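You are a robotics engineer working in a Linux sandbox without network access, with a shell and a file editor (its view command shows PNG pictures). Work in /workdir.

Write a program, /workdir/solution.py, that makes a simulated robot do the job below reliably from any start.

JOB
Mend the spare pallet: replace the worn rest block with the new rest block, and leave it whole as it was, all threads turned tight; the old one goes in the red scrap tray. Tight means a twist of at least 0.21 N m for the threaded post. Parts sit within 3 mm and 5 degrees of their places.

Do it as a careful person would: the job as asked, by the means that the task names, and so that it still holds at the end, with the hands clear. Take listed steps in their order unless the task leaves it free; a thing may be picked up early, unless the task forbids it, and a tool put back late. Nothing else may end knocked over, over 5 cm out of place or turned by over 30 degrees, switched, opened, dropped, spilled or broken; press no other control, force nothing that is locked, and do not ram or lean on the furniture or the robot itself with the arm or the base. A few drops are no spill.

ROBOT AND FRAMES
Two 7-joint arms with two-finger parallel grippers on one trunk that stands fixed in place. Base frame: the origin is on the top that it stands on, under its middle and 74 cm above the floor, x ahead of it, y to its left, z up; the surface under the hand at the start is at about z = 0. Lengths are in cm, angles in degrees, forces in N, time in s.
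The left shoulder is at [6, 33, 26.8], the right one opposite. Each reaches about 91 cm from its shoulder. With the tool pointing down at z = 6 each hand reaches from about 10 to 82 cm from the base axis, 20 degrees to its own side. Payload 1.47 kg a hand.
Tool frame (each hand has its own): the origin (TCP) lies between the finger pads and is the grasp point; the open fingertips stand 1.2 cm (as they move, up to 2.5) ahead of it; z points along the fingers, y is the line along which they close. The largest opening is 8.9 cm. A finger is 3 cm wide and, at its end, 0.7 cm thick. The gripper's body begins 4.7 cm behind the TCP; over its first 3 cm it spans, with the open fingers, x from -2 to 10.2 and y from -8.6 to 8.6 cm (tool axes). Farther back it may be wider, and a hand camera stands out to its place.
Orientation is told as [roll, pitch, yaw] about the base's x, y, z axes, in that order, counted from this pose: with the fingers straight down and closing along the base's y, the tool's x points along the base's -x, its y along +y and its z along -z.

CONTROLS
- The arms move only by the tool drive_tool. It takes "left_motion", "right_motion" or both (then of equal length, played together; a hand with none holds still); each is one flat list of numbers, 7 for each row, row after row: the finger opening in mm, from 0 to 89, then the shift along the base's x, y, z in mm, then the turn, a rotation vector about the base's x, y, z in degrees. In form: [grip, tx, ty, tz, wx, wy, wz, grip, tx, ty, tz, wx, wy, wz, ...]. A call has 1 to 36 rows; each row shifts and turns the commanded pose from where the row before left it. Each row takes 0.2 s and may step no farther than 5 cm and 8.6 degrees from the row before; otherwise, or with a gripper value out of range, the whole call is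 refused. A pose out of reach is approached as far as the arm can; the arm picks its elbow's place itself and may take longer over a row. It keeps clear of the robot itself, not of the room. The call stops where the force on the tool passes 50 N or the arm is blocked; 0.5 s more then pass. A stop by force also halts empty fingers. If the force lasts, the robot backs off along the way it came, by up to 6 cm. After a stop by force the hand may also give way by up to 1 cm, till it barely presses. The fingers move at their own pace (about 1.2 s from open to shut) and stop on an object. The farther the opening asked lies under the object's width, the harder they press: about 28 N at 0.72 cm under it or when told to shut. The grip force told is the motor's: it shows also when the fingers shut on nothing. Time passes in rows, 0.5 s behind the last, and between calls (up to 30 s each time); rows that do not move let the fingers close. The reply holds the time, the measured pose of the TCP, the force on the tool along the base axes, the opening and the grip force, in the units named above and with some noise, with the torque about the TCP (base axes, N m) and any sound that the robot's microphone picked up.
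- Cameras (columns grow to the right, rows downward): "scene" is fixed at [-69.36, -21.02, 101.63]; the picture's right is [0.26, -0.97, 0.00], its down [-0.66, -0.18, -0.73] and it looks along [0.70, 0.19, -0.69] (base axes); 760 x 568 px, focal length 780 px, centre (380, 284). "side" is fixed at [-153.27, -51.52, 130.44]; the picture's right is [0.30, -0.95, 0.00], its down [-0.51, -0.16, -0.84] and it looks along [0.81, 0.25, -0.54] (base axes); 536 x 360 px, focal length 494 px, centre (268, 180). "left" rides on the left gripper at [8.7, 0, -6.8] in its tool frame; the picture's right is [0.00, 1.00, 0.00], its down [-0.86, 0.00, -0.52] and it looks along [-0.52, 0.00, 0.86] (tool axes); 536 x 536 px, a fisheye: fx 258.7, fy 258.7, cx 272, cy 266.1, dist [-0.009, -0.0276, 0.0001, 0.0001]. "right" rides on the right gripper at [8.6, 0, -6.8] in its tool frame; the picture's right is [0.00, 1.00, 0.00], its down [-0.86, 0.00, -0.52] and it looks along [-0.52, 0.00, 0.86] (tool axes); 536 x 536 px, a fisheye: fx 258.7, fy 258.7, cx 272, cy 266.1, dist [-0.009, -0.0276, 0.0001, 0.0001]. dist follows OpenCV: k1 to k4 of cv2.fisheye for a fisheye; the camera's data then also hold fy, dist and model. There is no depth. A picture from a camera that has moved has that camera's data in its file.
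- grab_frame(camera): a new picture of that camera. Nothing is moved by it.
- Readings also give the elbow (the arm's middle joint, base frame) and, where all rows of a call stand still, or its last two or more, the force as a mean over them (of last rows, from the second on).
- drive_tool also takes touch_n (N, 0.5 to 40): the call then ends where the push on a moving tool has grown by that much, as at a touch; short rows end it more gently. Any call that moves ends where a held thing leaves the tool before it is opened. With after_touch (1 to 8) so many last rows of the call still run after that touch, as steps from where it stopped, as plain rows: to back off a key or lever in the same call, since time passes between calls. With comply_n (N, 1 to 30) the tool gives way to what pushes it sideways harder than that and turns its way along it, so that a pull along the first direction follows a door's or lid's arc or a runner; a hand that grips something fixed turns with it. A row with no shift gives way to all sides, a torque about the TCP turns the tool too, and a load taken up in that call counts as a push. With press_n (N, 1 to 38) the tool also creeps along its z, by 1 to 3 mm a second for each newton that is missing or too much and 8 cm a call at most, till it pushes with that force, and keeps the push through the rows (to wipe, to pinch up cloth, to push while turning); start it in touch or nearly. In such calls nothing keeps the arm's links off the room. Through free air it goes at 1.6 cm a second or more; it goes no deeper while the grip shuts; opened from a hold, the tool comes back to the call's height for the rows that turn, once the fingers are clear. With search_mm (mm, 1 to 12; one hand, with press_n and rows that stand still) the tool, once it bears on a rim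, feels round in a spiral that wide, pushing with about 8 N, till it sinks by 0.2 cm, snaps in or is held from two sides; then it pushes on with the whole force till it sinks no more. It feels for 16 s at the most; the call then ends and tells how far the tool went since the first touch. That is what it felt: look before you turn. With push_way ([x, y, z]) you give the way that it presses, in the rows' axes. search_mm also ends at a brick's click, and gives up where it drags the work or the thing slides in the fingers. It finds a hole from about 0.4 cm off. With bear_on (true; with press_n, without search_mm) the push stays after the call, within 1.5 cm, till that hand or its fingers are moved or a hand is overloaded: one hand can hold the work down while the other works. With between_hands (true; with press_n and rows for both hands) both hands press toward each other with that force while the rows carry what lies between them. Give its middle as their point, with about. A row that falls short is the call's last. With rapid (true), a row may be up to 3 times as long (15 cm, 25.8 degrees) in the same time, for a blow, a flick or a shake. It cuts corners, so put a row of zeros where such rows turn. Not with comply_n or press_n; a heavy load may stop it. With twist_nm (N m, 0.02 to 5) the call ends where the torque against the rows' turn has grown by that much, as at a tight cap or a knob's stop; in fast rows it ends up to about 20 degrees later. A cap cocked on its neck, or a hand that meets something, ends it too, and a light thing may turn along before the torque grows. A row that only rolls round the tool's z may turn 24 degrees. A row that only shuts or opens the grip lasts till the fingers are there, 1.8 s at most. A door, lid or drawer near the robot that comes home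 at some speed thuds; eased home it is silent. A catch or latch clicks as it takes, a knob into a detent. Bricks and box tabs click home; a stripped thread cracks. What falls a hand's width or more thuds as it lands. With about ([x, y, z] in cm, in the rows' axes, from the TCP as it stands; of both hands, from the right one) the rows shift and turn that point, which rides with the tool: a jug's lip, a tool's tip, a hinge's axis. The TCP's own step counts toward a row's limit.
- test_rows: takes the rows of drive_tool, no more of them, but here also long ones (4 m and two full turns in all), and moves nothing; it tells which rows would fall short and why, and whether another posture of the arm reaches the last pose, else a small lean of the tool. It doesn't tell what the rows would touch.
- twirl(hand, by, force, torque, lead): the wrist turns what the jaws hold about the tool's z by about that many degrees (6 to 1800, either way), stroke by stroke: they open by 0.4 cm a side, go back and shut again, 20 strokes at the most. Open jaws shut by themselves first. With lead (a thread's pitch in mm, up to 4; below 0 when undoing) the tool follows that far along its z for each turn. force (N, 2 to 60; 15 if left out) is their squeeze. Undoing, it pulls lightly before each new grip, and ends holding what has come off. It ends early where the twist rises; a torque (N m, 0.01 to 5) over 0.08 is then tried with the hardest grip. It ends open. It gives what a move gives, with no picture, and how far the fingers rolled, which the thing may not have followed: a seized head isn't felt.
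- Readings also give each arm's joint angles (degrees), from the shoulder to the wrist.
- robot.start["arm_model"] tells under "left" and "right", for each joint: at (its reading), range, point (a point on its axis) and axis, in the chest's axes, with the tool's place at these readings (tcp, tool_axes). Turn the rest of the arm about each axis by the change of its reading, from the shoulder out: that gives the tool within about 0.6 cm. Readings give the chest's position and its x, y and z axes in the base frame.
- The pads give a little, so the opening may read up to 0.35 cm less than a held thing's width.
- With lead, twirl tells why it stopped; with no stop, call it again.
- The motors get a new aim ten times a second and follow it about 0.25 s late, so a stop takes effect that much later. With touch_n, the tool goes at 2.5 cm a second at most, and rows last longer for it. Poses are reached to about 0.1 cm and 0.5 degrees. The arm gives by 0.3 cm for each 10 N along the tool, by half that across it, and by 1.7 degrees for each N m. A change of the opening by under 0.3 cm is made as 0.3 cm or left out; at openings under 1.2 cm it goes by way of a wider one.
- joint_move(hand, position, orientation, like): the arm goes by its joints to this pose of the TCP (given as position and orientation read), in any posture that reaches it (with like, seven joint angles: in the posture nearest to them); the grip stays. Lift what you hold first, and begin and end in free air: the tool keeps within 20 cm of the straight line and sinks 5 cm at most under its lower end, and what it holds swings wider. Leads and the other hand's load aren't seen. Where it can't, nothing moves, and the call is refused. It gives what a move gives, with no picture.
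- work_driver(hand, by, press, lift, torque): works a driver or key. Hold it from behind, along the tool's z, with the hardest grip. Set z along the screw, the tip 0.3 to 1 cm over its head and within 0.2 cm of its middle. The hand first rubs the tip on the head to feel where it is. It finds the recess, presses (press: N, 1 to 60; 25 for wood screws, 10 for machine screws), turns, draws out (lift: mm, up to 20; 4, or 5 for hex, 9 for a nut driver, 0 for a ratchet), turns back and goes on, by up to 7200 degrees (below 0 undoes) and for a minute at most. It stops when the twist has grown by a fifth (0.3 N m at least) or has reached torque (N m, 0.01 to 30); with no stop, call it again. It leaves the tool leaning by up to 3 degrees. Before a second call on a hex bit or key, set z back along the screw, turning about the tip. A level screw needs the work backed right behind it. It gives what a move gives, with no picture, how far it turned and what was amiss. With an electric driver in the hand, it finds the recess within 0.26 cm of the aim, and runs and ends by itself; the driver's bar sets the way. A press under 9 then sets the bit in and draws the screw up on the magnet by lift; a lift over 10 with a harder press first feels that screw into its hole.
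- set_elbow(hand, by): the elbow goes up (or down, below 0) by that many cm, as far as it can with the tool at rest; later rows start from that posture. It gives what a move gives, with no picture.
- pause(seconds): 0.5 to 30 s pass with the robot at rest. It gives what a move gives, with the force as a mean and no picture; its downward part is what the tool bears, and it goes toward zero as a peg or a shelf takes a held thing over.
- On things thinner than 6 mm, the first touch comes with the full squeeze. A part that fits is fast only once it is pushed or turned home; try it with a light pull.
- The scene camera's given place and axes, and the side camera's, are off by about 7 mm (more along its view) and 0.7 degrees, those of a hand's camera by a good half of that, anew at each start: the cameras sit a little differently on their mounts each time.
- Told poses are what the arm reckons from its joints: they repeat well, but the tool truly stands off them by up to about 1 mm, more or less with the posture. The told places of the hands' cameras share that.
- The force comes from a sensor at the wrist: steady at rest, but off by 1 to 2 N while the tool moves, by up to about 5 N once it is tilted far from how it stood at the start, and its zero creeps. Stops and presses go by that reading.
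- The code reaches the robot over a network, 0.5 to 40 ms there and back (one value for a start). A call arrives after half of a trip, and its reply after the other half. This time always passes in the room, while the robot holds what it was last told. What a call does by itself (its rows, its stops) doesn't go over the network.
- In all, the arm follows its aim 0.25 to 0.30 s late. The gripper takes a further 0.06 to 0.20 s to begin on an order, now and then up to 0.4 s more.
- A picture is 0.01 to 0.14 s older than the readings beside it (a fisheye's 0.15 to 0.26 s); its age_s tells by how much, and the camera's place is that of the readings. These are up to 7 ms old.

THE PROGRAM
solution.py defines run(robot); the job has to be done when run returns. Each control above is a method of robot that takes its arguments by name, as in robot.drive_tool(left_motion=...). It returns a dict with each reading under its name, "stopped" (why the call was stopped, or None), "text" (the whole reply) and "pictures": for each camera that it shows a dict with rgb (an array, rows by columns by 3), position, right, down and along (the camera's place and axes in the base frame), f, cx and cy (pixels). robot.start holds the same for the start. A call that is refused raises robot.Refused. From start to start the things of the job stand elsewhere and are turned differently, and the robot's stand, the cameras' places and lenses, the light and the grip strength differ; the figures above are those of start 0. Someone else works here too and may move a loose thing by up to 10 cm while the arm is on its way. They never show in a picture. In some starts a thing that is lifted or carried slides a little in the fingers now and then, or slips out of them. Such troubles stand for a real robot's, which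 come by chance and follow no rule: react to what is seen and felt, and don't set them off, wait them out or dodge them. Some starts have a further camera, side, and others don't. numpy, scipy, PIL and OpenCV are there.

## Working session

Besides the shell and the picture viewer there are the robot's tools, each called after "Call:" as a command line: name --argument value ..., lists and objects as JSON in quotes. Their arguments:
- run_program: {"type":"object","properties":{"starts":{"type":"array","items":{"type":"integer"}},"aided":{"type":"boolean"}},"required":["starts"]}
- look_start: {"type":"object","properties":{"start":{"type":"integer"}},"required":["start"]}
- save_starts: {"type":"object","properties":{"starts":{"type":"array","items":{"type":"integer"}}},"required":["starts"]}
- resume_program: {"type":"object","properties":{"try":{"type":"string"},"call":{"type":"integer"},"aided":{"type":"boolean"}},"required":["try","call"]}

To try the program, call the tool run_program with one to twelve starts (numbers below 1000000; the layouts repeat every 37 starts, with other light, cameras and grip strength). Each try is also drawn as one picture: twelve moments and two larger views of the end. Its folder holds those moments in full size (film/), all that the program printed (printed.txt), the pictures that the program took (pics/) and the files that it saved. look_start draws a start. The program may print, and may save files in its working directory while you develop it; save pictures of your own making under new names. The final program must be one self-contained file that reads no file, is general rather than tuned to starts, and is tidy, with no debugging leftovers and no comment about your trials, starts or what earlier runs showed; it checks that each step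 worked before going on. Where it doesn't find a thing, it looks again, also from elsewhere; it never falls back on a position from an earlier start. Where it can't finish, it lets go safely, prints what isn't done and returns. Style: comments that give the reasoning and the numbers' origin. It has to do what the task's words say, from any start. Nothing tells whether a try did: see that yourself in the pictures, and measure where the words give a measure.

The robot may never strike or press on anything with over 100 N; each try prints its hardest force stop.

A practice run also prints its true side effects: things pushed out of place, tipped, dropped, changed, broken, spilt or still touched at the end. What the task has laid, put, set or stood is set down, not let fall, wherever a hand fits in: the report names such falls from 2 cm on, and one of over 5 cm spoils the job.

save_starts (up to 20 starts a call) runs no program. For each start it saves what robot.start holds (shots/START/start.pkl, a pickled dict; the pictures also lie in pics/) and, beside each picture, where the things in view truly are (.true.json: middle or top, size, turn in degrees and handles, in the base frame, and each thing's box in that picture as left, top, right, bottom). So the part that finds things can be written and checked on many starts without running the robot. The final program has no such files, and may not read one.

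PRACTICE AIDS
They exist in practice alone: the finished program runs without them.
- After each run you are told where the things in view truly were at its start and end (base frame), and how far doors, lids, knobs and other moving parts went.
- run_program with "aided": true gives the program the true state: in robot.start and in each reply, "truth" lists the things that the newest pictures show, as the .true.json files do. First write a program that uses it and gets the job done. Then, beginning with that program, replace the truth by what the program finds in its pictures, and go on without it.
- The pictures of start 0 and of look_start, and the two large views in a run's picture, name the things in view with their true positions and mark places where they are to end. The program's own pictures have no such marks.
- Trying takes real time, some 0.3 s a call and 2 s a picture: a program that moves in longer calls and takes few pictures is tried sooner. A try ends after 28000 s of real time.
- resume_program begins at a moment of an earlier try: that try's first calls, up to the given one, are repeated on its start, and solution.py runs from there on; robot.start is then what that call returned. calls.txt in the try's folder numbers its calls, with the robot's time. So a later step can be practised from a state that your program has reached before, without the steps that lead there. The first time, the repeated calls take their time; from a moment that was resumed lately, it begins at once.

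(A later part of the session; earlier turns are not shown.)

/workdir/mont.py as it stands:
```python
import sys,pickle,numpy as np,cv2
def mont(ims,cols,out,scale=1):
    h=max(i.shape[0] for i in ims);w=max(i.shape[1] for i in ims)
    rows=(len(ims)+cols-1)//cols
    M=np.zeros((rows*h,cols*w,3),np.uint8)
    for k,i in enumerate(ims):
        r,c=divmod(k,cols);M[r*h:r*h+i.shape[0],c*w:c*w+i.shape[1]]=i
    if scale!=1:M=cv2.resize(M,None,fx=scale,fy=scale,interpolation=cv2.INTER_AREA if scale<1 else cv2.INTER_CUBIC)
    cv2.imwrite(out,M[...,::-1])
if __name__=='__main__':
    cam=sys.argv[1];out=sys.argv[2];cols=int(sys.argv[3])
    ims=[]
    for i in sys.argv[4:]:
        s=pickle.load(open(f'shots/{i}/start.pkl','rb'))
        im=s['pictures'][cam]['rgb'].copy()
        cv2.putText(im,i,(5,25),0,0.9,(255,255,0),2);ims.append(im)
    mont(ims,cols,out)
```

```bash
cd /workdir && cat src/c_room.py src/d_arm.py
```

```text
# ---------------------------------------------------------------- keeping clear

def box_points(xs, ys, zs, spacing=1.5):
    return lattice(*[np.linspace(*span, int(abs(span[1] - span[0]) / spacing) + 2)
                     for span in (xs, ys, zs)]).reshape(-1, 3)


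def hand_points(opening):
    """Points all over the hand, in the tool's frame."""
    inner = opening / 2
    finger = np.vstack([box_points((-1.5, 1.5), (inner, inner + 0.8), (fingertip(opening), -1.5)),
                        box_points((-1.8, 1.8), (inner, inner + 3.0), (-2.0, -4.7))])
    body = box_points((-2.0, 4.0), (-6.5, 6.5), (-4.7, -7.7))
    wrist = box_points((-4.5, 4.5), (-5.5, 5.5), (-8.0, -24.0), 3)
    camera = box_points((4.0, 10.4), (-1.8, 1.8), (-5.0, -10.0))
    return np.vstack([finger, finger * [1, -1, 1], body, wrist, camera])


def shape_points(shape):
    return np.vstack([box_points(*np.c_[piece.min(0), piece.max(0)]) for piece in shape.pieces])


class Room:
    """How high things reach over each spot of the table."""

    STEP = 0.5
    GRID = lattice(np.arange(-25, 85, STEP), np.arange(-80, 80, STEP), [0])[:, :, 0]
    MARGINS = (0, 1, 2, 3.5)

    def __init__(self, boxes, other=0):
        self.heights = np.zeros(self.GRID.shape[:2]) + other
        for pose, size in boxes:
            corners = placed(pose, slab(size[0], size[1], 0, (0, size[2])))
            cover = np.zeros(self.heights.shape, np.uint8)
            cv2.fillConvexPoly(cover, cv2.convexHull(self.cells(corners)[:, ::-1].astype(np.int32)), 1)
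            self.heights = np.maximum(self.heights, cover * corners[:, 2].max())
        self.padded = {}
        for margin in self.MARGINS:
            cells = 2 * int(margin / self.STEP) + 1
            disc = cv2.getStructuringElement(cv2.MORPH_ELLIPSE, (cells, cells))
            self.padded[margin] = cv2.dilate(self.heights, disc)

    @classmethod
    def cells(cls, points):
        cells = np.rint((points - cls.GRID[0, 0])[..., :2] / cls.STEP).astype(int)
        return np.clip(cells, 0, np.array(cls.GRID.shape[:2]) - 1)

    @classmethod
    def at(cls, chart, points):
        return chart[tuple(np.moveaxis(cls.cells(points), -1, 0))]

    def rise(self, points, margin):
        """How far the points must go up to clear all within the margin beside them."""
        return (self.at(self.padded[margin], points) - points[..., 2]).max(-1)

    def tightness(self, points):
        """0 with room all round, more the nearer something is, 100 for a touch."""
        costs = zip(self.MARGINS, (100, 8, 3, 1))
        return next((cost for margin, cost in costs if self.rise(points, margin) > 0), 0)


# The robot's own fixed parts: the mast's foot, its pole, which leans backward,
# and the two arms' columns.
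ROBOT_BOXES = [(frame([-1, 0, 0]), (20, 10, 13.5)), (frame([-6, 0, 0]), (18, 6, 60))] + [
    (level([6, y, 0], yaw), (12.5, 5.2, 30)) for y in (33, -33) for yaw in (0, 45, 90, 135)]


def bare_table(views, pallet):
    """Where on the room's grid at least two views show the table's own colour."""
    beside = box_distance(pallet @ frame(PALLET_MIDDLE - UP * DECK), (30, 18.5, 1), Room.GRID)
    votes = 0
    for view in views:
        pixels = view.project(Room.GRID)
        valid = sample(view.valid, pixels) > 0.99
        tone = cv2.GaussianBlur(sample(view.tone, pixels), (0, 0), 0.7) + 1e-3
        tone /= np.median(tone[valid & (beside > 1) & (beside < 8)], 0)
        # The faintest thing on the table, the grey stand, differs by 10 % in hue;
        # the table's own shading stays within a quarter of its brightness.
        votes = votes + valid * (np.ptp(tone, axis=2) < 0.055 * tone.mean(2)) * (np.abs(tone.mean(2) - 1) < 0.25)
    return ~ndimage.binary_opening(votes < 2, iterations=2)


# ---------------------------------------------------------------- moving

DOWN = np.diag([-1.0, 1.0, -1.0])     # the tool's axes at orientation [0, 0, 0]
MAX_TWIST = 135   # either side of the hand's natural yaw; beyond it the elbow swings wide


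class Arm:
    """One arm, driven by absolute poses of its tool."""

    def __init__(self, robot, side):
        self.robot, self.side, self.reply = robot, side, robot.start
        self.shoulder = np.array([6.0, 33.0 if side == "left" else -33.0, 0])
        self.aim, self.opening = self.pose, self.read("gripper_width")
        self.load = None      # the width of what it holds

    def read(self, name):
        return np.array(self.reply[f"{self.side}_{name}"], float)

    @property
    def pose(self):
        axes = Rotation.from_euler("xyz", self.read("orientation"), degrees=True).as_matrix()
        return frame(self.read("position"), axes @ DOWN)

    def holds(self):
        # A firm grip reads 22 to 29 N, fingers with nothing between them none.
        return (self.load is not None and self.read("gripper_force") > 10
                and abs(self.read("gripper_width") - self.load) < 0.4)

    def rows(self, poses):
        rows = []
        for before, pose in zip([self.aim] + poses, poses):
            rows += [np.clip(self.opening * 10, 0, 89), *(pose - before)[:3, 3] * 10, *turn_between(before, pose)]
        return [float(value) for value in rows]

    def play(self, poses, **guards):
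        """Go through the poses. Tells whether one of the guards stopped the arm."""
        stopped = None
        while poses and not stopped:
            now, poses = poses[:36], poses[36:]
            self.reply = self.robot.drive_tool(**{self.side + "_motion": self.rows(now)}, **guards)
            stopped = self.reply["stopped"]
            # The next rows start where the last ones aimed, unless the arm did not get there.
            short = norm((self.pose - now[-1])[:3, 3]) > 1 or norm(turn_between(self.pose, now[-1])) > 4
            self.aim = self.pose if stopped or short or "press_n" in guards else now[-1]
            if self.load is not None and not self.holds():
                raise Trouble("it slipped out of the fingers")
        if stopped and not guards:
            raise Trouble("the arm was stopped: " + stopped)
        return bool(stopped)

    def line(self, goal, step=2.5, rest=0, **guards):
        start = self.aim
        shift, rotation = (goal - start)[:3, 3], turn_between(start, goal)
        count = int(max(norm(shift) / step, norm(rotation) / 8)) + 1
        poses = [shifted(spun(start, turn(rotation, share)), shift * share)
                 for share in np.arange(1, count + 1) / count]
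        return self.play(poses + [goal] * rest, **guards)

    def rest(self, rows=3, **guards):
        return self.play([self.aim] * rows, **guards)

    def lift(self):
        """The upward force on the tool, as a mean over the last rows at rest."""
        return self.read("mean force")[2]

    def open(self, opening):
        self.opening, self.load = min(opening, 8.9), None
        self.rest(1)

    def grip(self, width):
        """Squeeze fully (that takes 0.72 cm under the width), but no farther, so
        that fingers that lose their load do not sweep it aside."""
        self.opening = width - 1.0
        self.rest(3)
        self.load = width
        if not self.holds():
            self.load = None
            raise Trouble("the fingers did not close on it")

    def roll(self, degrees, rise=0.0):
        """Poses that turn the tool about the upright through its TCP."""
        count = int(abs(degrees) / 23.5) + 1      # such rows may turn 24 degrees
        return [shifted(spun(self.aim, turn(UP, degrees * share)), UP * rise * share)
                for share in np.arange(1, count + 1) / count]

    def settle(self, goal, point):
        """Bring the tool to the goal more exactly than the 0.1 cm and 0.5 degrees
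        of a plain move, judged at a point in its frame. Friction in the joints
        leaves the same error after the same approach, so each try comes from above."""
        aim = goal
        self.line(shifted(aim, UP * 0.8))
        for attempt in range(3):
            self.play([shifted(aim, UP * 0.8)] * (2 * bool(attempt)) + [shifted(aim, UP * 0.4), aim, aim])
            miss = placed(goal, point) - placed(self.pose, point)
            if norm(miss[:2]) < 0.04 and norm(turn_between(self.pose, goal)) < 0.45:
                break
            aim = goal @ inverse(self.pose) @ aim

    def polar(self, pose):
        """Bearing and distance from the shoulder, height, twist and lean of a pose.
        At twist 0 the camera is on the far side, and joint 7 mid-range."""
        out = pose[:3, 3] - self.shoulder
        back = -pose[:3, 2]
        lean = unit(np.cross(UP, back)) * np.degrees(np.arccos(np.clip(back[2], -1, 1)))
        twist = wrap(bearing(turn(lean, -1) @ pose[:3, 0]) - bearing(out))
        return np.array([bearing(out), norm(out[:2]), out[2], twist, *(turn(UP, -bearing(out)) @ lean)[:2]])

    def unpolar(self, way, distance, height, twist, *lean):
        axes = turn(UP, way) @ turn([*lean, 0], 1) @ turn(UP, twist + 180) @ DOWN
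        return frame(self.shoulder + heading(way) * distance + UP * height, axes)

    def upright(self, point, twist=0):
        """The tool straight down at a point."""
        out = point - self.shoulder
        return self.unpolar(bearing(out), norm(out[:2]), out[2], twist, 0, 0)

    def swing(self, *corners):
        """Closely spaced poses through polar corners. Going round the shoulder like
        this keeps the elbow up and the wrist unwound."""
        poses = [self.unpolar(*corners[0])]
        for start, goal in zip(corners, corners[1:]):
            # Fine enough that no point of the hand jumps more than about 2 cm.
            count = int(np.max(np.abs(goal - start) / [3, 2, 3, 10, 5, 5])) + 1
            poses += [self.unpolar(*values) for values in np.linspace(start, goal, count + 1)[1:]]
        return poses

    def follow(self, poses, step):
        """Go along closely spaced poses in rows of the given length, and come to rest."""
        poses = [self.aim] + poses
        time = np.cumsum([0] + [max(norm((b - a)[:3, 3]) / step, norm(turn_between(a, b)) / 8.2) + 1e-6
                                for a, b in zip(poses, poses[1:])])
        rows = []
        for moment in np.linspace(0, time[-1], int(time[-1]) + 2)[1:]:
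            index = np.searchsorted(time, moment - 1e-9) - 1
            before, after = poses[index:index + 2]
            share = (moment - time[index]) / (time[index + 1] - time[index])
            rows.append(shifted(spun(before, turn(turn_between(before, after), share)),
                                (after - before)[:3, 3] * share))
        self.play(rows + [poses[-1]] * 2)
        if norm((self.aim - poses[-1])[:3, 3]) > 0.5 or norm(turn_between(self.aim, poses[-1])) > 2:
            raise Trouble("the arm fell short")

    def rise(self):
        """Straight up, to where the hand is over everything on the table."""
        self.line(shifted(self.aim, UP * max(36 - self.aim[2, 3], 0)), step=4)

    def park(self):
        """Out of the other arm's way. A wall may stand close by, so the hand first
        draws in along its own arm, and then feels its way round to straight ahead."""
        self.rise()
        now = self.polar(self.aim)
        drawn = np.r_[now[0], min(now[1], 23), now[2:]]
        self.follow(self.swing(now, drawn), 4)
        if self.play(self.swing(drawn, np.r_[0, drawn[1:]])[1:], touch_n=8):
            touched = self.polar(self.aim)
            self.play(self.swing(touched, touched + [np.sign(now[0]) * 10, 0, 0, 0, 0, 0])[1:])

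    def reaches(self, *routes):
        """Whether the arm can go along these routes in turn. A call takes 36 rows."""
        poses = []
        for route in routes:
            picks = np.unique(np.linspace(0, len(route) - 2, 36 // len(routes) - 1).round().astype(int))
            poses += [route[index] for index in picks] + route[-1:]
        return "short" not in self.robot.test_rows(**{self.side + "_motion": self.rows(poses)})["text"]
```

```bash
cd /workdir && sed -n 1,380p src/e_job.py
```

```text
# ---------------------------------------------------------------- the job

STROKE = 260            # degrees of one stroke of the wrist
LEAD = 0.125 * STROKE / 360     # how far a post goes in a stroke, at 1.25 mm pitch
TIGHT = 0.21            # N m, as asked
FIRM = 0.38             # N m, what is aimed for, to have a margin
# Heights over the deck of each part's underside: where it belongs, and where it
# would stand on the tops of dowels, block or studs instead of going over them.
HOME = {BLOCK: 0.0, KEEPER: 1.2, POST: 2.2}
RIM = {BLOCK: 1.0, KEEPER: 6.6, POST: 3.6}
THREAD = 0.56           # a post not yet screwed in stands that much higher


class Part:
    def __init__(self, name, shape, pose, along=0.0):
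        self.name, self.shape, self.pose = name, shape, pose
        self.home = frame([along, 0, HOME.get(shape, 0)])     # in the pallet's frame
        self.lost = False     # whether it must be searched for
        self.grip = self.in_hand = None       # while it is held: how, and its pose in the tool's frame

    @property
    def middle(self):
        return placed(self.pose, self.shape.middle)

    def boxes(self):
        return [(self.pose @ frame(UP * piece[:, 2].min()), np.ptp(piece, axis=0)) for piece in self.shape.pieces]


class Grip:
    """A way to hold a part: the tool's pose in the part's frame. The fingers close
    along the given bearing and lean about that line."""

    def __init__(self, part, closing, lean):
        self.lean = lean
        self.width = 3.0 if part.shape is POST else np.ptp(part.shape.pieces[-1] @ heading(closing))
        self.opening = self.width + 2.2
        # The pads take a post by its top 4.5 cm (more when it has to be stood up),
        # the block by its body, and the keeper just down to its underside.
        height = {POST: 11.7 - abs(lean) / 25, BLOCK: 5.1 - abs(lean) / 50, KEEPER: 2.15}[part.shape]
        self.tool = frame(UP * height, turn(UP, closing - 90) @ turn(Y, lean) @ DOWN)
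        # Back out until the tips are clear of the table.
        tips = box_points((-1.5, 1.5), (-self.width / 2 - 0.7, self.width / 2 + 0.7), [fingertip(self.width)] * 2, 9)
        tool = part.pose @ self.tool
        short = 0.15 - placed(tool, tips)[:, 2].min()
        self.tool = self.tool @ frame(-UP * max(short, 0) / max(-tool[2, 2], 0.3))


class Job:
    def __init__(self, robot):
        self.robot = robot
        self.arm = self.idle = self.pallet = None
        self.mount = np.zeros(6)      # the hand camera's error
        self.parts = []
        self.reserved = None          # where the keeper plate is to be put aside
        self.other = 0                # heights of whatever else is on the table
        self.step = "find the pallet"

    # ------------------------------------------------------------ looking

    def look(self):
        """A picture from the hand, which must have come to rest."""
        picture = self.robot.grab_frame(camera=self.arm.side)["pictures"][self.arm.side]
        return View(picture, self.mount, self.arm.pose, self.arm.read("gripper_width"))

    def look_round(self, point, height, twists=(-110, 0, 110)):
        """Views from all sides of a point: the camera circles it as the hand turns.
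        Where the hand has no room, it looks from farther out in front of the arm."""
        out = (point - self.arm.shoulder) * [1, 1, 0]
        point = self.arm.shoulder + unit(out) * np.clip(norm(out), 22, 62) + UP * height
        aside = unit((self.arm.shoulder + X * 30 - point) * [1, 1, 0])
        room, views = self.room(), []
        for twist in sorted(twists, reverse=bool(self.arm.polar(self.arm.aim)[3] > 0)):
            for distance in (0, 6, 12, 18):
                pose = self.arm.upright(point + aside * distance, twist)
                rise = max(room.rise(placed(pose, hand_points(self.arm.opening)), 3.5) + 2, 0)
                route = self.find_route(shifted(pose, UP * rise)) if rise < 14 else None
                if route:
                    self.arm.follow(route, 4)
                    views.append(self.look())
                    break
        return views or [self.look()]

    def pallet_boxes(self):
        """Deck, studs, dowels, and the brass bar with its pins."""
        return [(self.pallet @ frame(PALLET_MIDDLE - UP * DECK), (30, 18.5, DECK)),
                (self.pallet, (4.6, 0.6, 1.0)), (self.pallet @ frame([0, 11, 0]), (17.5, 4.6, 3.6))] + [
                    (self.pallet @ frame(X * along), (0.8, 0.8, 3.6)) for along in STUDS]

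    def boxes(self, without=None):
        boxes = ROBOT_BOXES + [(frame(self.idle.aim[:3, 3] - UP * 3), (14, 17, 30))]
        if self.pallet is not None:
            boxes += self.pallet_boxes()
        for part in self.parts:
            if part is not without and part.in_hand is None:
                boxes = boxes + part.boxes()
        return boxes

    def room(self, without=None):
        return Room(self.boxes(without), self.other)

    def use(self, arms, side):
        """Work with one arm, and keep the other one aside."""
        self.arm, self.idle = arms[side], arms["left" if side == "right" else "right"]
        self.idle.park()
        self.arm.rise()
        self.arm.open(8.9)

    def survey(self):
        """Find all things, and learn how the hand's camera sits."""
        arms = {side: Arm(self.robot, side) for side in ("left", "right")}
        views = [View(picture, tool=arms[name].pose, opening=arms[name].opening) if name in arms else View(picture)
                 for name, picture in self.robot.start["pictures"].items()]
        for side, way in ((None, 0), ("left", -40), ("right", 40)):
            if side:          # the first pictures did not do: look from over the middle
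                self.use(arms, side)
                views = self.look_round(self.arm.shoulder + heading(way) * 26, 36)
            seat = guess_seat(views)
            if seat is None:
                continue
            self.use(arms, "left" if seat[1] > 0 else "right")
            views = self.look_round(seat, 29, (-120, -60, 0, 60, 120))
            seat = guess_seat(views)
            pallet = None if seat is None else search_pallet(views, seat)
            self.pallet = None if pallet is None else fit_pallet(pallet, views, self.mount)
            if self.pallet is not None:
                break
        else:
            raise GiveUp("the pallet is nowhere to be seen")

        self.posts = [Part("post", POST, None, along) for along in STUDS]
        self.keeper, self.worn = Part("keeper plate", KEEPER, None), Part("worn block", BLOCK, None)
        self.parts = self.posts + [self.keeper, self.worn]
        for part in self.parts:
            part.pose = self.pallet @ part.home
        self.bare = bare_table(views, self.pallet)
        self.new, self.tray = Part("new block", BLOCK, None), Part("scrap tray", TRAY, None)
        for part in (self.tray, self.new):
            self.step = "find the " + part.name
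            self.discover(part, views)
            self.parts.append(part)
        # What else covers the table (stand, leaflet) is not known by its shape. It
        # is taken to be as high as the stand's pegs, and from 3 cm inward to rise
        # like a leaning board. Known things cast such a cover 5 cm round them.
        known = ndimage.distance_transform_edt(Room(self.boxes()).heights == 0) * Room.STEP
        inward = ndimage.distance_transform_edt(~self.bare & (known > 5)) * Room.STEP
        near = norm(Room.GRID - self.pallet[:3, 3]) < 36      # beyond it the views are too flat
        self.other = np.maximum(3.0 * ~self.bare * (known > 1.5), np.minimum(3 * inward - 6, 24) * near)

    def discover(self, part, views):
        """Search the whole table for a part, from more places if need be."""
        seat = self.pallet[:3, 3]
        for way in (None, 60, -60, 0, 110, -110):
            centre = seat if way is None else self.arm.shoulder + heading(way) * 36
            part.pose = search(part.shape, views if way is None else self.look_round(centre, 32),
                               centre, 45, self.boxes())
            if part.pose is not None:
                return self.straighten(part)
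        raise GiveUp(f"the {part.name} is nowhere to be seen")

    def straighten(self, part):
        """Make use of how a part must lie: level ones rest on table, tray or deck."""
        if part.shape in (POST, KEEPER) and tilt(part.pose) > 90:     # both ends look alike
            part.pose = spun(part.pose, turn(part.pose[:3, 1], 180), part.middle)
        if tilt(part.pose) < (5 if part.shape is BLOCK else 3):
            foot = part.pose[:3, 3].copy()
            rests = np.array([0, 0.4, DECK])
            if np.abs(rests - foot[2]).min() < 0.5:
                foot[2] = rests[np.argmin(np.abs(rests - foot[2]))]
            part.pose = level(foot, bearing(part.pose[:3, 0]))

    def recover(self, part):
        """Find a part that is not where it was."""
        taken = [box for other in self.parts if other is not part and other.shape is part.shape
                 for box in other.boxes()] + ROBOT_BOXES
        if part.shape is KEEPER:      # the bar is brass too, but nothing else is as high as its top
            taken.append((self.pallet @ frame([0, 11, -DECK]), (17.5, 4.6, DECK + 1.2)))
        for height, reach in ((24, 20), (34, 45)):
            views = self.look_round(part.middle, height)
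            self.check_pallet(views)
            likely = [self.pallet @ part.home, part.pose, shifted(part.pose, -UP * part.pose[2, 3])]
            # Its place on the pallet may have been taken by its twin.
            pose = search(part.shape, views, part.middle, reach, taken, likely if part is not self.tray else ())
            if pose is not None:
                part.pose, part.lost = pose, False
                self.straighten(part)
                if part.shape is POST and tilt(part.pose) > 30:
                    self.find_bore(part)
                return
        raise Trouble("it is nowhere to be seen")

    def find_bore(self, post):
        """Turn a lying post's frame so that its underside is the end with the dark bore."""
        ends = [post.pose, spun(post.pose, turn(post.pose[:3, 1], 180), post.middle)]
        angles = np.radians(np.arange(0, 360, 30))
        ring = np.c_[np.cos(angles), np.sin(angles), 0 * angles]
        darkest = []
        for end in ends:
            outward = unit(-end[:3, 2] * [1, 1, 0])
            poses = [self.arm.upright(end[:3, 3] * [1, 1, 0] + outward * 10 - heading(way) * 8.7 + UP * 10)
                     for way in bearing(outward) + np.arange(-90, 91, 30)]
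            poses = [frame(pose[:3, 3], turn(UP, bearing(outward) + way + 180) @ DOWN)
                     for pose, way in zip(poses, np.arange(-90, 91, 30))]
            room = self.room()
            poses = [shifted(pose, UP * max(room.rise(placed(pose, hand_points(self.arm.opening)), 2) + 1.5, 0))
                     for pose in poses if abs(self.arm.polar(pose)[3]) <= MAX_TWIST]
            poses.sort(key=lambda pose: pose[2, 3] + 0.5 * gap(pose, end))
            pose = next((pose for pose in poses if pose[2, 3] < 26 and self.arm.reaches(
                self.routes(room, self.arm.aim, pose, hand_points(self.arm.opening), False)[0])), None)
            if pose is None:
                darkest.append(0.85)
                continue
            self.travel(pose)
            view = self.look()
            end = fit(POST, end, [view], FLAT)
            blue = view.tone[..., 2]
            middle = sample(blue, view.project(placed(end, 0.2 * ring))).mean()
            darkest.append(middle / np.median(sample(blue, view.project(placed(end, 0.95 * ring)))))
            if darkest[-1] < 0.7:
                break
        post.pose = ends[int(np.argmin(darkest))]

    def check_pallet(self, views):
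        """Follow the pallet, and what is on it, if it has been pushed or moved."""
        pallet = fit_pallet(self.pallet, views)
        if pallet is None:
            pallet = search_pallet(views, self.pallet[:3, 3], bearing(self.pallet[:3, 0]))
            pallet = None if pallet is None else fit_pallet(pallet, views)
        # Smaller differences are within what a single view can tell.
        if pallet is not None and (gap(pallet, self.pallet) > 0.25 or norm(turn_between(pallet, self.pallet)) > 1.2):
            for part in self.parts:
                if part.in_hand is None and self.on_pallet(part):
                    part.pose = pallet @ inverse(self.pallet) @ part.pose
            self.pallet = pallet

    def confirm(self, part, view, window=1.0):
        """Check that a part lies about where it is thought to, and correct that."""
        pose = fit(part.shape, part.pose, [view], FLAT, window)
        if match(part.shape, pose, [view]) < 0.5:
            part.lost = True
            raise Trouble("it is not where it was")
        moved, part.pose = gap(pose, part.pose), pose
        return moved

    def on_pallet(self, part):
        """Whether a part is at its place, or for a post at least on its stud."""
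        offset = placed(inverse(self.pallet @ part.home), part.pose[:3, 3])
        return (norm(offset[:2]) < 0.5 and -0.5 < offset[2] < (0.8 if part.shape is POST else 0.35)
                and tilt(part.pose) < (3 if offset[2] > 0.35 else 6))

    def in_tray(self, part):
        corners = placed(inverse(self.tray.pose) @ part.pose, part.shape.vertices)
        return (np.abs(corners[:, :2]) < TRAY.size[:2] / 2).all() and corners[:, 2].min() < 1.2

    # ------------------------------------------------------------ planning

    def spots(self, part):
        """Poses on bare table to put a part aside in, each with its cost."""
        taken = Room(self.boxes(part)).heights > 0
        free = ndimage.distance_transform_edt(self.bare & ~taken) * Room.STEP
        points = square(self.pallet[:3, 3], 34, 1.0, [0]).reshape(-1, 3)
        reach = norm(points - self.arm.shoulder)
        cost = 0.3 * norm(points - part.middle * [1, 1, 0]) + 2 * np.maximum(24 - reach, 0) + np.maximum(reach - 55, 0)
        # A standing post is taller than the hand's camera passes when it works
        # low, and that sweeps 10.4 cm round the TCP.
        posts = [(post.middle, 14 if part.shape is not POST else 9) for post in self.posts
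                 if post is not part and not self.on_pallet(post)]
        if part.shape is POST:
            posts += [(self.pallet[:3, 3], 15), (self.new.middle, 15), (self.tray.middle, 15), (self.reserved, 14)]
        for point, distance in posts:
            cost += 2 * np.maximum(distance - norm((points - point)[:, :2]), 0)
        yaws = [0] if part.shape is POST else np.arange(0, 180, 15)
        half = part.shape.size / 2
        spine = np.linspace(half[1] - half[0], half[0] - half[1], 5)[:, None]
        slack = np.array([Room.at(free, points[:, None] + spine * heading(yaw)).min(1) for yaw in yaws]) - half[1]
        cost = cost + 1.2 * np.maximum(6 - slack, 0) + 20 * np.maximum(2 - slack, 0)
        found = []
        for _ in range(5):
            way, index = np.unravel_index(np.argmin(cost), cost.shape)
            found.append((level(points[index], yaws[way]), cost[way, index]))
            cost[:, norm(points - points[index]) < 4] = np.inf
        return found

    def routes(self, room, start, goal, points, loaded):
        """Ways for the hand (with its points) from pose to pose over whatever is
        in between, the lowest and shortest first. They differ in which of swinging,
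        reaching out and twisting comes first. A load goes just over things, so that
        it cannot fall far; the empty hand goes higher."""
        first, last = self.arm.polar(start), self.arm.polar(goal)
        found = []
        for way, out, twist in itertools.product((0.5, 0, 1), repeat=3):
            poses = self.arm.swing(first, first + (last - first) * [way, out, 0.5, twist, 0.5, 0.5], last)
            hands = np.array([placed(pose, points) for pose in poses])
            rises = room.rise(hands, 2)
            beside = rises > 22           # too high to go over, so it has to go close by
            rises = np.where(beside, room.rise(hands, 0), rises) + (1.0 if loaded else 2.5)
            own = np.array([pose[2, 3] for pose in poses])
            heights = own + np.clip(ndimage.maximum_filter1d(rises, 3), 0, 22)
            # No dips between two humps.
            heights = np.minimum(np.maximum.accumulate(heights), np.maximum.accumulate(heights[::-1])[::-1])
            if not loaded:
                away = np.array([min(gap(pose, start), gap(pose, goal)) for pose in poses])
                heights = np.maximum(heights, np.minimum(own + away, 18))
            cost = heights.max() + heights.mean() + 0.2 * len(poses) + 10 * beside.mean() + 100 * (rises.max() > 25)
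            found.append((cost, [shifted(pose, UP * rise) for pose, rise in zip(poses, heights - own)] + [goal]))
        return [route for _, route in sorted(found, key=lambda pair: pair[0])]

    def choose(self, part, goals):
        """The easiest grip and goal that have room and are in reach.

        Goals are (pose, cost); all of a part's like turns are tried too."""
        lying = tilt(part.pose) > 40
        round_ways = range(0, 360, 30)
        if part.shape is POST:
            across = np.cross(UP, part.pose[:3, 2]) @ part.pose[:3, :3]
            closings = [bearing(across), bearing(-across)] if lying else round_ways
        else:
            closings = (90, 270, 0, 180) if part.shape is BLOCK else (90, 270)
        leans = (45, -45, 60, -60, 75, -75, 90, -90) if lying else (0, 12, -12, 24, -24)
        if part.shape is POST and self.on_pallet(part):
            closings, leans = (90,), (0,)
        room = self.room(part)

        def awkward(tool, opening):
            _, distance, _, twist, *lean = self.arm.polar(tool)
            wrist = norm((tool[:3, 3] - 25 * tool[:3, 2] - self.arm.shoulder)[:2])
            return (room.tightness(placed(tool, hand_points(opening))) + 2 * (twist / 90) ** 2
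                    + 100 * (abs(twist) > MAX_TWIST + 25) + 0.2 * max(abs(twist) - MAX_TWIST, 0)
                    + 0.1 * norm(np.array(lean)) + 0.8 * max(19 - wrist, 0))

        options = []
        grips = [part.grip] if part.in_hand is not None else [Grip(part, *way) for way in itertools.product(closings, leans)]
        for grip in grips:
            start = part.pose @ grip.tool
            if part.shape is POST and self.on_pallet(part):
                start = self.arm.upright(start[:3, 3])
            cost = awkward(start, grip.opening) + (3 if grip.width > 4 and part.shape is BLOCK else 0)
            if cost > 100:
                continue
            for goal, extra in goals:
                for spin in round_ways if part.shape is POST or lying else (0, 180):
                    end = goal @ level([0, 0, 0], spin) @ grip.tool
                    swing = abs(self.arm.polar(end)[3] - self.arm.polar(start)[3])
                    options.append((cost + extra + awkward(end, grip.width + 1.2) + swing / 60, grip, start, end))
        options.sort(key=lambda option: option[0])
        hand, ways_in = hand_points(self.arm.opening), {}
        failures = 0
        for _, grip, start, end in options:
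            if grip not in ways_in:
                routes = self.routes(self.room(), self.arm.aim, start @ frame(-UP * 9), hand, False)
                ways_in[grip] = next((route + [start] for route in routes[:3]
                                      if self.arm.reaches(route + [start])), None)
            if ways_in[grip] is None:
                continue
            load = np.vstack([hand, placed(inverse(grip.tool), shape_points(part.shape))])
            routes = self.routes(room, start, end, load, True)
            if any(self.arm.reaches(ways_in[grip], route) for route in routes[:3]):
                return grip, end @ inverse(grip.tool)
            failures += 1
            if failures > 20:
                break
        raise Trouble("the hand cannot get at it")

    # ------------------------------------------------------------ handling

    def find_route(self, goal, part=None):
        """The best route to a pose that the arm can follow, or None."""
        points = hand_points(self.arm.opening)
        if part:
            points = np.vstack([points, placed(part.in_hand, shape_points(part.shape))])
        routes = self.routes(self.room(), self.arm.aim, goal, points, bool(part))
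        return next((route for route in routes[:12] if self.arm.reaches(route)), None)

    def travel(self, goal, part=None):
        """Go to a pose. A load goes slowly, so that it stays on its feet if it slips."""
        route = self.find_route(goal, part)
        if not route:
            raise Trouble("the arm finds no way there")
        self.arm.follow(route, 1.6 if part else 4)
```

```bash
cd /workdir && sed -n 380,720p src/e_job.py; cat src/z_dev.py; cat dv.py lg.sh ed.py
```

```text
        self.arm.follow(route, 1.6 if part else 4)

    def approach(self, part, grip, twist=None):
        """Bring the open fingers round a part, checking it from afar and close up."""
        def tool():
            pose = part.pose @ grip.tool
            return pose if twist is None else self.arm.upright(pose[:3, 3], twist)

        def hover():
            return tool() @ frame(-UP * (7 if part.shape is POST else 9))

        self.arm.open(grip.opening)
        self.travel(hover())
        view = self.look()
        if self.on_pallet(part):
            self.check_pallet([view])
        if self.on_pallet(part) and part.shape is BLOCK:
            part.pose = self.pallet @ part.home   # the keeper's bed shows it better than its scuffed top
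        else:
            self.confirm(part, view)
        self.arm.line(hover() @ frame(UP * 2))
        if self.arm.line(tool(), step=0.5, rest=2, touch_n=5):
            part.lost = True
            raise Trouble("something is in the fingers' way")
        if self.confirm(part, self.look(), 0.6) > 0.5:
            self.arm.line(hover())
            raise Trouble("it has moved")

    def take(self, part, grip):
        """Pick a part up and lift it off whatever it sat on."""
        seated = self.on_pallet(part)
        if seated and part.shape is POST:
            self.unscrew(part, grip)
        else:
            self.approach(part, grip)
            self.arm.grip(grip.width)
        part.grip, part.in_hand = grip, inverse(self.arm.pose) @ part.pose
        # The pallet weighs about 28 N and is loose: a part that sticks must not lift it.
        rise = DECK + RIM[part.shape] + 0.6 - part.pose[2, 3] if seated else 1.5
        if self.arm.line(shifted(self.arm.aim, UP * rise), step=0.5, touch_n=12):
            part.in_hand, part.lost = None, True
            raise Trouble("it is stuck")

    def sight_load(self, part):
        """See how the part sits in the fingers now: it may have slid."""
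        view = self.look()
        pose = fit(part.shape, self.arm.pose @ part.in_hand, [view], STANDING, 0.8)
        if match(part.shape, pose, [view]) > 0.5:
            part.in_hand = inverse(self.arm.pose) @ pose
        return view

    def release(self, part, height):
        """Open the fingers, draw back, and see that the part stays at that height."""
        pose, part.in_hand = self.arm.pose @ part.in_hand, None
        part.pose = level([*pose[:2, 3], height], bearing(pose[:3, 0]))
        self.arm.open(self.arm.load + 1.4)
        self.arm.line(self.arm.aim @ frame(-UP * 9), step=1.5, rest=2)
        self.confirm(part, self.look())

    def set_down(self, part, goal):
        """Carry the part to the goal and lower it until it stands."""
        self.travel(shifted(goal, UP * 1.5) @ inverse(part.in_hand), part)
        self.lower(part, goal)

    def lower(self, part, goal):
        self.arm.line(shifted(goal, UP * 1.5) @ inverse(part.in_hand), step=1.2)
        if not self.arm.line(shifted(self.arm.aim, -UP * 3), step=0.3, touch_n=3):
            raise Trouble("it does not touch down")
        self.release(part, goal[2, 3])

    def fit_on(self, part, goal):
        """Carry the part over its place on the pallet and lower it home, still held."""
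        like = inverse(self.pallet @ part.home) @ goal        # which of its like turns
        bottom = DECK + HOME[part.shape] + (THREAD if part.shape is POST else 0)

        def tool(height):
            pose = self.pallet @ part.home @ level([0, 0, 0], bearing(like[:3, 0]))
            return shifted(pose, UP * (height - pose[2, 3])) @ inverse(part.in_hand)

        def proud():
            return (self.arm.pose @ part.in_hand)[2, 3] - bottom

        rim = DECK + RIM[part.shape]
        self.travel(tool(max(rim + 1.5, 7.5)), part)
        for attempt in range(4):
            self.check_pallet([self.sight_load(part)])
            self.arm.settle(tool(rim + 0.5), part.in_hand[:3, 3])
            self.arm.line(shifted(self.arm.aim, -UP * (proud() + 0.6)), step=0.3, touch_n=5)
            # The fits leave under 0.1 cm of play. A part that stops on a rim is felt
            # in; one that is home must not be, as the spiral would drag the pallet.
            for _ in range(2):
                if proud() > 0.4:
                    self.arm.rest(press_n=8, search_mm=4, push_way=[0, 0, -1])
            if proud() < 0.4:
                return
            self.arm.line(shifted(self.arm.aim, UP * (max(rim + 1.5, 7.5) - bottom - proud())), step=0.6, rest=2)
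        raise Trouble("it does not go home")

    def let_go(self):
        """After a trouble: set down what is still held, and get the hand clear."""
        for part in self.parts:
            if part.in_hand is not None and self.arm.holds():
                try:
                    self.arm.line(shifted(self.arm.aim, UP * 2), step=0.5, touch_n=12)
                    part.pose = self.arm.pose @ part.in_hand
                    self.set_down(part, self.choose(part, self.spots(part))[1])
                except Trouble:
                    if self.arm.holds():      # no way to a better spot: down where it is
                        self.arm.line(shifted(self.arm.aim, -UP * 30), step=0.5, touch_n=3)
            if part.in_hand is not None:
                part.pose, part.in_hand, part.lost = self.arm.pose @ part.in_hand, None, True
        # Empty fingers stay as they are: opening could knock over what fell beside them.
        self.arm.open(self.arm.read("gripper_width") + 1.4 * (self.arm.read("gripper_force") > 5))
        if self.arm.aim[2, 3] < 24:
            self.arm.line(self.arm.aim @ frame(-UP * 6), step=0.5, touch_n=15)

    # ------------------------------------------------------------ threads

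    def centre_on(self, post, twist):
        """Put the open hand exactly on the axis of a post that is on its stud."""
        point = placed(self.pallet @ post.home, UP * 11.7)
        point[2] = post.pose[2, 3] + 11.7
        self.arm.play(self.arm.roll(twist - self.arm.polar(self.arm.aim)[3]))
        self.arm.settle(self.arm.upright(point, twist), np.zeros(3))

    def regrip(self, twist):
        """Open, turn the wrist back to the twist, and grip the post again.
        Returns the sensor's zeros for lift and torque."""
        self.arm.open(4.2)
        poses = self.arm.roll(twist - self.arm.polar(self.arm.aim)[3])
        self.arm.play(poses + poses[-1:] * 3)
        zeros = self.arm.lift(), self.arm.read("wrist_torque")[2]
        self.arm.grip(3.0)
        return zeros

    def unscrew(self, post, grip):
        """Turn a post out, and end holding it."""
        self.approach(post, grip, -STROKE / 2)
        post.pose = fit(POST, post.pose, [self.look()], STANDING, 0.6)
        self.centre_on(post, -STROKE / 2)
        # A post that has only been put on its stud jams when it is turned out
        # at once; it comes free after a part turn inward.
        jammed = post.pose[2, 3] > DECK + HOME[POST] + THREAD - 0.15
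        for _ in range(12):
            if jammed:
                self.regrip(0)
                self.arm.play(self.arm.roll(-STROKE / 2, -LEAD / 2), twist_nm=0.2)
            lift, torque = self.regrip(-STROKE / 2)
            # The arm gives by 0.3 cm for 10 N: these rises pull with 4 N while it
            # turns and with 10 N at the end, unless the post has come off.
            stroke = [shifted(pose, UP * 0.12) for pose in [self.arm.aim] + self.arm.roll(STROKE, LEAD)]
            self.arm.play(stroke + [shifted(stroke[-1], UP * 0.18)] * 4)
            if self.arm.lift() - lift > -3.8:
                post.pose = shifted(post.pose, UP * (self.arm.pose[2, 3] - 11.7 - post.pose[2, 3]))
                return
            jammed = abs(self.arm.read("wrist_torque")[2] - torque) > 0.18
            self.arm.line(shifted(self.arm.aim, -UP * (0.3 + jammed * LEAD)))
        raise Trouble("it does not come off")

    def run_in(self, post):
        """Put a post on its stud, and turn it in to just short of the keeper plate.
        One post alone would tip the plate over the block's flange, and its far end
        would then keep the other post off its thread."""
        if self.on_pallet(post):
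            self.approach(post, Grip(post, 90, 0), STROKE / 2)
        else:
            # On the thread's mouth a post can lean far over, so it gets its first
            # stroke before the fingers open.
            goal = self.fetch(post)
            twist = self.arm.polar(goal @ inverse(post.in_hand))[3]
            self.fit_on(post, spun(goal, turn(UP, STROKE / 2 - twist)))
            post.pose, post.in_hand = shifted(self.pallet @ post.home, UP * (THREAD - LEAD)), None
            self.stroke_in()
            self.arm.open(5.2)
        self.centre_on(post, STROKE / 2)
        for _ in range(int((post.pose[2, 3] - DECK - HOME[POST]) / LEAD)):
            self.regrip(STROKE / 2)
            if self.stroke_in():
                break
        if self.leave(post) > THREAD / 2:
            raise Trouble("its thread has not caught")

    def stroke_in(self):
        """Tells whether the post bears on something: running in takes under 0.05 N m."""
        return self.arm.play(self.arm.roll(-STROKE, -LEAD), twist_nm=0.1)

    def leave(self, post):
        """Let go of a post, and see how far it stands over its home."""
        self.arm.open(5.2)
        self.arm.rest(2)
        post.pose = fit(POST, shifted(self.pallet @ post.home, UP * 0.2), [self.look()], STANDING, 0.7)
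        self.arm.line(shifted(self.arm.aim, UP * 8))
        return post.pose[2, 3] - DECK - HOME[POST]

    def creep(self):
        """Turn on in steps of 3 degrees, for as long as the post bears but does not
        hold firmly. Tells the torque that it bore at the end, and the turn."""
        _, zero = self.regrip(60)
        torques = []
        while len(torques) < 40:
            self.arm.play(self.arm.roll(-3) * 3)
            torques.append(self.arm.read("wrist_torque")[2] - zero)
            # One reading can be 0.1 N m off, so a firm stop has to show twice. The
            # fingers slip at 0.35 to 0.55 N m, well before the thread could strip.
            if len(torques) >= 3 and min(torques[-2:]) > FIRM:
                return min(torques[-2:]), 3 * len(torques)
            if len(torques) >= 4 and np.median(torques[-4:]) < 0.07 or np.median([0] * 10 + torques[-20:]) > 1.4 * TIGHT:
                break
        return np.median(torques[-10:]), 3 * len(torques)

    def tighten(self, post):
        """Turn a post until it holds. Tells how far the hand had to turn."""
        self.approach(post, Grip(post, 90, 0), 60)
        self.centre_on(post, 60)
        turned = 0
        for _ in range(6):
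            torque, degrees = self.creep()
            turned += degrees
            if torque > 1.25 * TIGHT:
                break
            self.regrip(STROKE / 2)
            self.stroke_in()
            turned += STROKE / 2 - self.arm.polar(self.arm.aim)[3]
        if self.leave(post) > 0.25:
            raise Trouble("it is not down on the keeper plate")
        if torque < 1.1 * TIGHT:
            raise Trouble("it does not get tight")
        return turned

    # ------------------------------------------------------------ steps

    def attempt(self, step, action, part):
        """Do a step; after a trouble let go, look afresh and try again."""
        self.step = step
        for _ in range(7):
            try:
                for thing in self.parts:
                    if thing.lost:
                        self.recover(thing)
                return action(part)
            except Trouble as trouble:
                reason = f"{step}: {trouble}"
                print("Trouble to " + reason)
                self.let_go()
        raise GiveUp(reason)

    def stand_up(self, part):
        while tilt(part.pose) > 40:
            self.put_aside(part)

    def put_aside(self, part):
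        grip, goal = self.choose(part, self.spots(part))
        self.take(part, grip)
        self.set_down(part, goal)

    def scrap(self, part):
        if self.in_tray(part):
            return
        self.stand_up(part)
        floor = self.tray.pose @ frame(UP * 0.4)
        grip, goal = self.choose(part, [(floor @ level([0, 0, 0], yaw), 0) for yaw in range(0, 180, 30)])
        self.take(part, grip)
        # Over the rim's height all the way, since the tray may have been moved.
        self.arm.line(shifted(self.arm.aim, UP * max(6.5 - (self.arm.pose @ part.in_hand)[2, 3], 0)), step=1.2)
        self.travel(shifted(goal, UP * 6.5) @ inverse(part.in_hand), part)
        before = self.tray.pose
        self.confirm(self.tray, self.look(), 1.5)
        self.lower(part, shifted(goal, (self.tray.pose - before)[:3, 3]))
        if not self.in_tray(part):
            raise Trouble("it is not in the tray")

    def fetch(self, part):
        """Pick a part up for its place on the pallet; tells the pose it is to have."""
        self.stand_up(part)
        grip, goal = self.choose(part, [(self.pallet @ part.home, 0)])
        self.take(part, grip)
        return goal

    def put_on(self, part):
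        if not self.on_pallet(part):
            self.fit_on(part, self.fetch(part))
            self.release(part, DECK + HOME[part.shape])
        if not self.on_pallet(part):
            raise Trouble("it is not at its place")

    def inspect(self, _):
        """A last look from all sides at the pallet, and at the tray."""
        views = self.look_round(self.pallet[:3, 3], 28)
        self.check_pallet(views)
        for part in self.posts + [self.keeper, self.new]:
            part.pose = fit(part.shape, self.pallet @ part.home, views, STANDING)
            if match(part.shape, part.pose, views) < 0.35 or not self.on_pallet(part):
                raise Trouble(f"the {part.name} is not at its place")
        for part in (self.tray, self.worn):
            part.lost = match(part.shape, fit(part.shape, part.pose, views, FLAT), views, 1.5) < 0.3

    def mend(self):
        self.survey()
        self.reserved = self.spots(self.keeper)[0][0][:3, 3]
        for number, post in enumerate(self.posts, 1):
            self.attempt(f"take post {number} off", self.put_aside, post)
        self.attempt("take the keeper plate off", self.put_aside, self.keeper)
        self.attempt("put the worn block in the tray", self.scrap, self.worn)
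        self.attempt("put the new block on", self.put_on, self.new)
        self.attempt("put the keeper plate back", self.put_on, self.keeper)
        for number, post in enumerate(self.posts, 1):
            self.attempt(f"screw post {number} on", self.run_in, post)
        # Tightening one post can ease the other, so they take turns until one
        # holds at once: within the 25 degrees that pads and wrist give.
        for visit in range(8):
            turned = self.attempt("turn the posts tight", self.tighten, self.posts[(visit + 1) % 2])
            if visit >= 2 and turned < 25:
                break
        self.attempt("check the pallet", self.inspect, None)
        self.attempt("keep the worn block in the tray", self.scrap, self.worn)


def run(robot):
    job = Job(robot)
    try:
        job.mend()
        print("The pallet is mended.")
    except (GiveUp, Trouble) as error:
        print(f"Not done: {job.step}, and all after it ({error}).")


# ---- practice logging
import pickle, time, traceback
_log = open("log.txt", "w")
np.set_printoptions(suppress=True, linewidth=250, precision=2)
def LOG(*a): print(*a, file=_log, flush=True)
class _Proxy:
    def __init__(s, r): s.r = r; s.start = r.start; s.Refused = r.Refused; s.n = 0; s.job = None; s.truth = []
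    def __getattr__(s, name):
        def call(**k):
            r = getattr(s.r, name)(**k); s.n += 1
            if r.get('truth'): s.truth = r['truth']
            if name == 'drive_tool':
                h = 'left' if 'left_motion' in k else 'right'
                LOG(f"  #{s.n} t{r['t']} n{len(k[h+'_motion'])//7}", *[f"{a}={b}" for a, b in k.items() if 'motion' not in a], r[h+'_position'], r[h+'_orientation'], 'F', r.get(h+'_mean force', r[h+'_force']), 'T', r[h+'_wrist_torque'][2], 'w', r[h+'_gripper_width'], r[h+'_gripper_force'], 'q', [round(q) for q in r[h+'_joint angles']], ('STOP ' + r['stopped'][11:90]) if r['stopped'] else '', *[l for l in r['text'].split('\n') if l.startswith(('heard', 'the '))])
            elif name == 'grab_frame':
                LOG(f"  #{s.n} picture")
                p = dict(r['pictures'][k['camera']]); p['rgb'] = cv2.imencode('.png', p['rgb'])[1]
                pickle.dump(dict(p=p, tool=s.job.arm.pose, w=s.job.arm.read('gripper_width'), mount=s.job.mount.copy(), truth=r.get('truth'), pallet=s.job.pallet, parts=[(q.name, q.pose, q.in_hand) for q in s.job.parts]), open(f'p{s.n:03d}.pkl', 'wb'))
            else: LOG(f"  #{s.n} {name}", r['text'][:230])
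            return r
        return call
def _fmt(v):
    if isinstance(v, Part): return f"<{v.name} {_fmt(v.pose)}{' LOST' if v.lost else ''}{' hand ' + _fmt(v.in_hand) if v.in_hand is not None else ''}>"
    if isinstance(v, Grip): return f"<grip w{v.width:.1f} lean{v.lean} {v.tool[:3,3]}>"
    if isinstance(v, np.ndarray) and v.shape == (4, 4): return f"{v[:3,3]}y{bearing(v[:3,0]):.1f}t{tilt(v):.1f}"
    if isinstance(v, (list, tuple)): return '(' + ' '.join(_fmt(x) for x in v[:5]) + ')'
    if isinstance(v, View): return 'view'
    if isinstance(v, (float, np.floating)): return f'{v:.2f}'
    return '' if callable(v) or isinstance(v, Shape) else str(v)
def _wrap(owner, name, before=True):
    f = getattr(owner, name) if owner else globals()[name]
    def g(*a, **k):
        args = a[1:] if owner else a
        if before: LOG('>', name, *map(_fmt, args))
        t = time.process_time()
        try: r = f(*a, **k)
        except (Trouble, GiveUp) as e: LOG('!!', name, e); raise
        if name == 'inspect': LOG('INSPECT', *[_fmt(q) for q in a[0].parts])
        LOG('<', name, *[_fmt(x) for x in args if isinstance(x, Part)], '=', _fmt(r), ('pallet ' + _fmt(a[0].pallet)) if name in ('check_pallet', 'survey') else '', f'cpu{time.process_time()-t:.1f}' if time.process_time() - t > 1 else '')
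        return r
    if owner: setattr(owner, name, g)
    else: globals()[name] = g
for _n in 'attempt survey recover find_bore take fit_on set_down release let_go unscrew run_in tighten creep'.split(): _wrap(Job, _n)
for _n in 'choose confirm sight_load check_pallet discover inspect'.split(): _wrap(Job, _n, False)
for _n in ('search', 'fit_pallet'): _wrap(None, _n, False)
_init = Job.__init__
def _init2(self, robot): _init(self, robot); robot.job = self
Job.__init__ = _init2
_run = run
def run(robot):
    p = _Proxy(robot)
    try: _run(p)
    except Exception: LOG(traceback.format_exc()); raise
    finally:
        j = p.job
        if getattr(j, 'bare', None) is not None: pickle.dump(dict(bare=j.bare, other=j.other, mount=j.mount), open('room.pkl', 'wb'))
from vis import *
import pickle,glob,time
from mont import mont
np.set_printoptions(suppress=True,linewidth=200,precision=2)
def toolpose(r,h): return frame(r[h+'_position'],Rotation.from_euler('xyz',r[h+'_orientation'],degrees=True).as_matrix()@np.diag([-1,1,-1.]))
def ld(f,mount=np.zeros(6)):
    r=pickle.load(open(f,'rb'));(h,p),=r['pictures'].items()
    v=View(p,mount,toolpose(r['reading'],h),r['reading'][h+'_gripper_width']) if h in('left','right') else View(p)
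    v.rgb=p['rgb'];v.truth={t['name']:t for t in r.get('truth',[])};v.all=r.get('truth',[]);v.tool=toolpose(r['reading'],h) if h in('left','right') else None
    return v
def draw(v,items,s=1):
    im=cv2.resize(v.rgb,None,fx=s,fy=s,interpolation=cv2.INTER_CUBIC).copy()
    e=cv2.morphologyEx(cv2.resize(v.valid,None,fx=s,fy=s,interpolation=cv2.INTER_NEAREST),cv2.MORPH_GRADIENT,np.ones((2,2)));im[e>0]=(255,0,255)
    for sh,T in items:
        if T is None: continue
        for p in outline(sh,T,v)[1]: cv2.circle(im,tuple(int(round(x)) for x in (p+.5)*s-.5),1,(0,255,0),-1)
    return im
def lp(run,n):
    d=pickle.load(open(f'runs/{run}/p{n:03d}.pkl','rb'));p=d['p'];p['rgb']=cv2.imdecode(p['rgb'],1)
    v=View(p,d['mount'],d['tool'],d['w']);v.rgb=p['rgb'];v.tool=d['tool'];v.all=d['truth'] or [];v.truth={t['name']:t for t in v.all};v.pallet=d['pallet'];v.parts=d['parts'];return v
def F(T): return None if T is None else f"{T[:3,3]}y{bearing(T[:3,0]):.1f}t{tilt(T):.1f}"
#!/bin/bash
# compact log: ./lg.sh dir [from] [to]
f=runs/$1/log.txt
awk -v a=${2:-0} -v b=${3:-99999} '/^  #/{n=substr($1,2)+0} n>=a && n<=b' $f | grep -v 'test_rows' | sed -e 's/ q \[.*\] / /; s/ q \[[^]]*\]//; s/, / /g; s/  */ /g' | cut -c1-${W:-200}
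def sub(f,a,b):
    f='src/'+f+'.py'; s=open(f).read(); assert s.count(a)==1,(f,a[:80],s.count(a)); open(f,'w').write(s.replace(a,b))
def between(f,a,b,new):
    "replace from the start of a up to the start of b"
    f='src/'+f+'.py'; s=open(f).read(); assert s.count(a)==1,(a,s.count(a)); i=s.index(a); j=s.index(b,i+1) if b else len(s); open(f,'w').write(s[:i]+new+s[j:])
```

```bash
cd /workdir && ls runs/021* | head -30; for d in runs/021*/; do echo $d; done; ls runs | tail -20; nproc; free -g
```

```text
runs/021_start1:
calls.txt
film
film.png
log.txt
p008.pkl
p011.pkl
p014.pkl
p017.pkl
p020.pkl
p026.pkl
p029.pkl
p030.pkl
p070.pkl
p076.pkl
p079.pkl
p080.pkl
p122.pkl
p128.pkl
p131.pkl
p140.pkl
p146.pkl
p149.pkl
p155.pkl
p160.pkl
p170.pkl
p173.pkl
p178.pkl
p186.pkl
p196.pkl
runs/021_start1/
runs/021_start11/
runs/021_start12/
runs/021_start13/
runs/021_start14/
runs/021_start15/
runs/021_start23/
runs/021_start3/
runs/021_start6/
runs/021_start7/
runs/021_start8/
runs/021_start9/
020_start14
020_start15
020_start23
020_start34
020_start4
020_start6
020_start7
020_start8
021_start1
021_start11
021_start12
021_start13
021_start14
021_start15
021_start23
021_start3
021_start6
021_start7
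021_start8
021_start9
2
               total        used        free      shared  buff/cache   available
Mem:               3           0           3           0           0           3
Swap:              0           0           0
```

```bash
cd /workdir && for s in 6 14 8 23 12 7 15; do echo == $s; grep -E '^!!|INSPECT' runs/021_start$s/log.txt | cut -c1-330 | head -24; done
```

```text
== 6
!! inspect the new block is not at its place
!! inspect the new block is not at its place
!! inspect the new block is not at its place
!! inspect the new block is not at its place
!! inspect the new block is not at its place
!! inspect the new block is not at its place
!! inspect the new block is not at its place
!! attempt check the pallet: the new block is not at its place
== 14
!! confirm it is not where it was
!! take it is not where it was
!! confirm it is not where it was
!! take it is not where it was
!! confirm it is not where it was
!! take it is not where it was
!! confirm it is not where it was
!! take it is not where it was
!! inspect the new block is not at its place
!! inspect the new block is not at its place
!! inspect the new block is not at its place
!! inspect the new block is not at its place
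!! inspect the new block is not at its place
!! inspect the new block is not at its place
!! inspect the new block is not at its place
!! attempt check the pallet: the new block is not at its place
== 8
!! inspect the new block is not at its place
!! inspect the new block is not at its place
!! inspect the new block is not at its place
!! inspect the new block is not at its place
!! inspect the new block is not at its place
!! inspect the new block is not at its place
!! inspect the new block is not at its place
!! attempt check the pallet: the new block is not at its place
== 23
!! set_down it slipped out of the fingers
!! tighten it does not get tight
!! inspect the new block is not at its place
!! inspect the new block is not at its place
!! inspect the new block is not at its place
INSPECT <post [24.13 19.48  4.63]y-134.8t0.0> <post [15.77 10.96  4.64]y-134.8t0.0> <keeper plate [19.96 15.26  3.57]y-135.2t0.0> <worn block [  7.68 -14.65   0.4 ]y-168.1t0.0> <scrap tray [  7.53 -14.59   0.  ]y42.5t0.0> <new block [20.   15.26  2.48]y-134.7t0.0>
== 12
!! inspect the keeper plate is not at its place
!! inspect the keeper plate is not at its place
!! inspect the keeper plate is not at its place
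!! inspect the keeper plate is not at its place
!! inspect the keeper plate is not at its place
!! inspect the keeper plate is not at its place
!! inspect the keeper plate is not at its place
!! attempt check the pallet: the keeper plate is not at its place
== 7
!! confirm it is not where it was
!! take it is not where it was
!! choose the hand cannot get at it
!! choose the hand cannot get at it
!! choose the hand cannot get at it
!! choose the hand cannot get at it
!! choose the hand cannot get at it
!! choose the hand cannot get at it
!! choose the hand cannot get at it
!! attempt put the keeper plate back: the hand cannot get at it
== 15
!! choose the hand cannot get at it
!! choose the hand cannot get at it
!! choose the hand cannot get at it
!! choose the hand cannot get at it
!! choose the hand cannot get at it
!! choose the hand cannot get at it
!! choose the hand cannot get at it
!! attempt put the new block on: the hand cannot get at it
```

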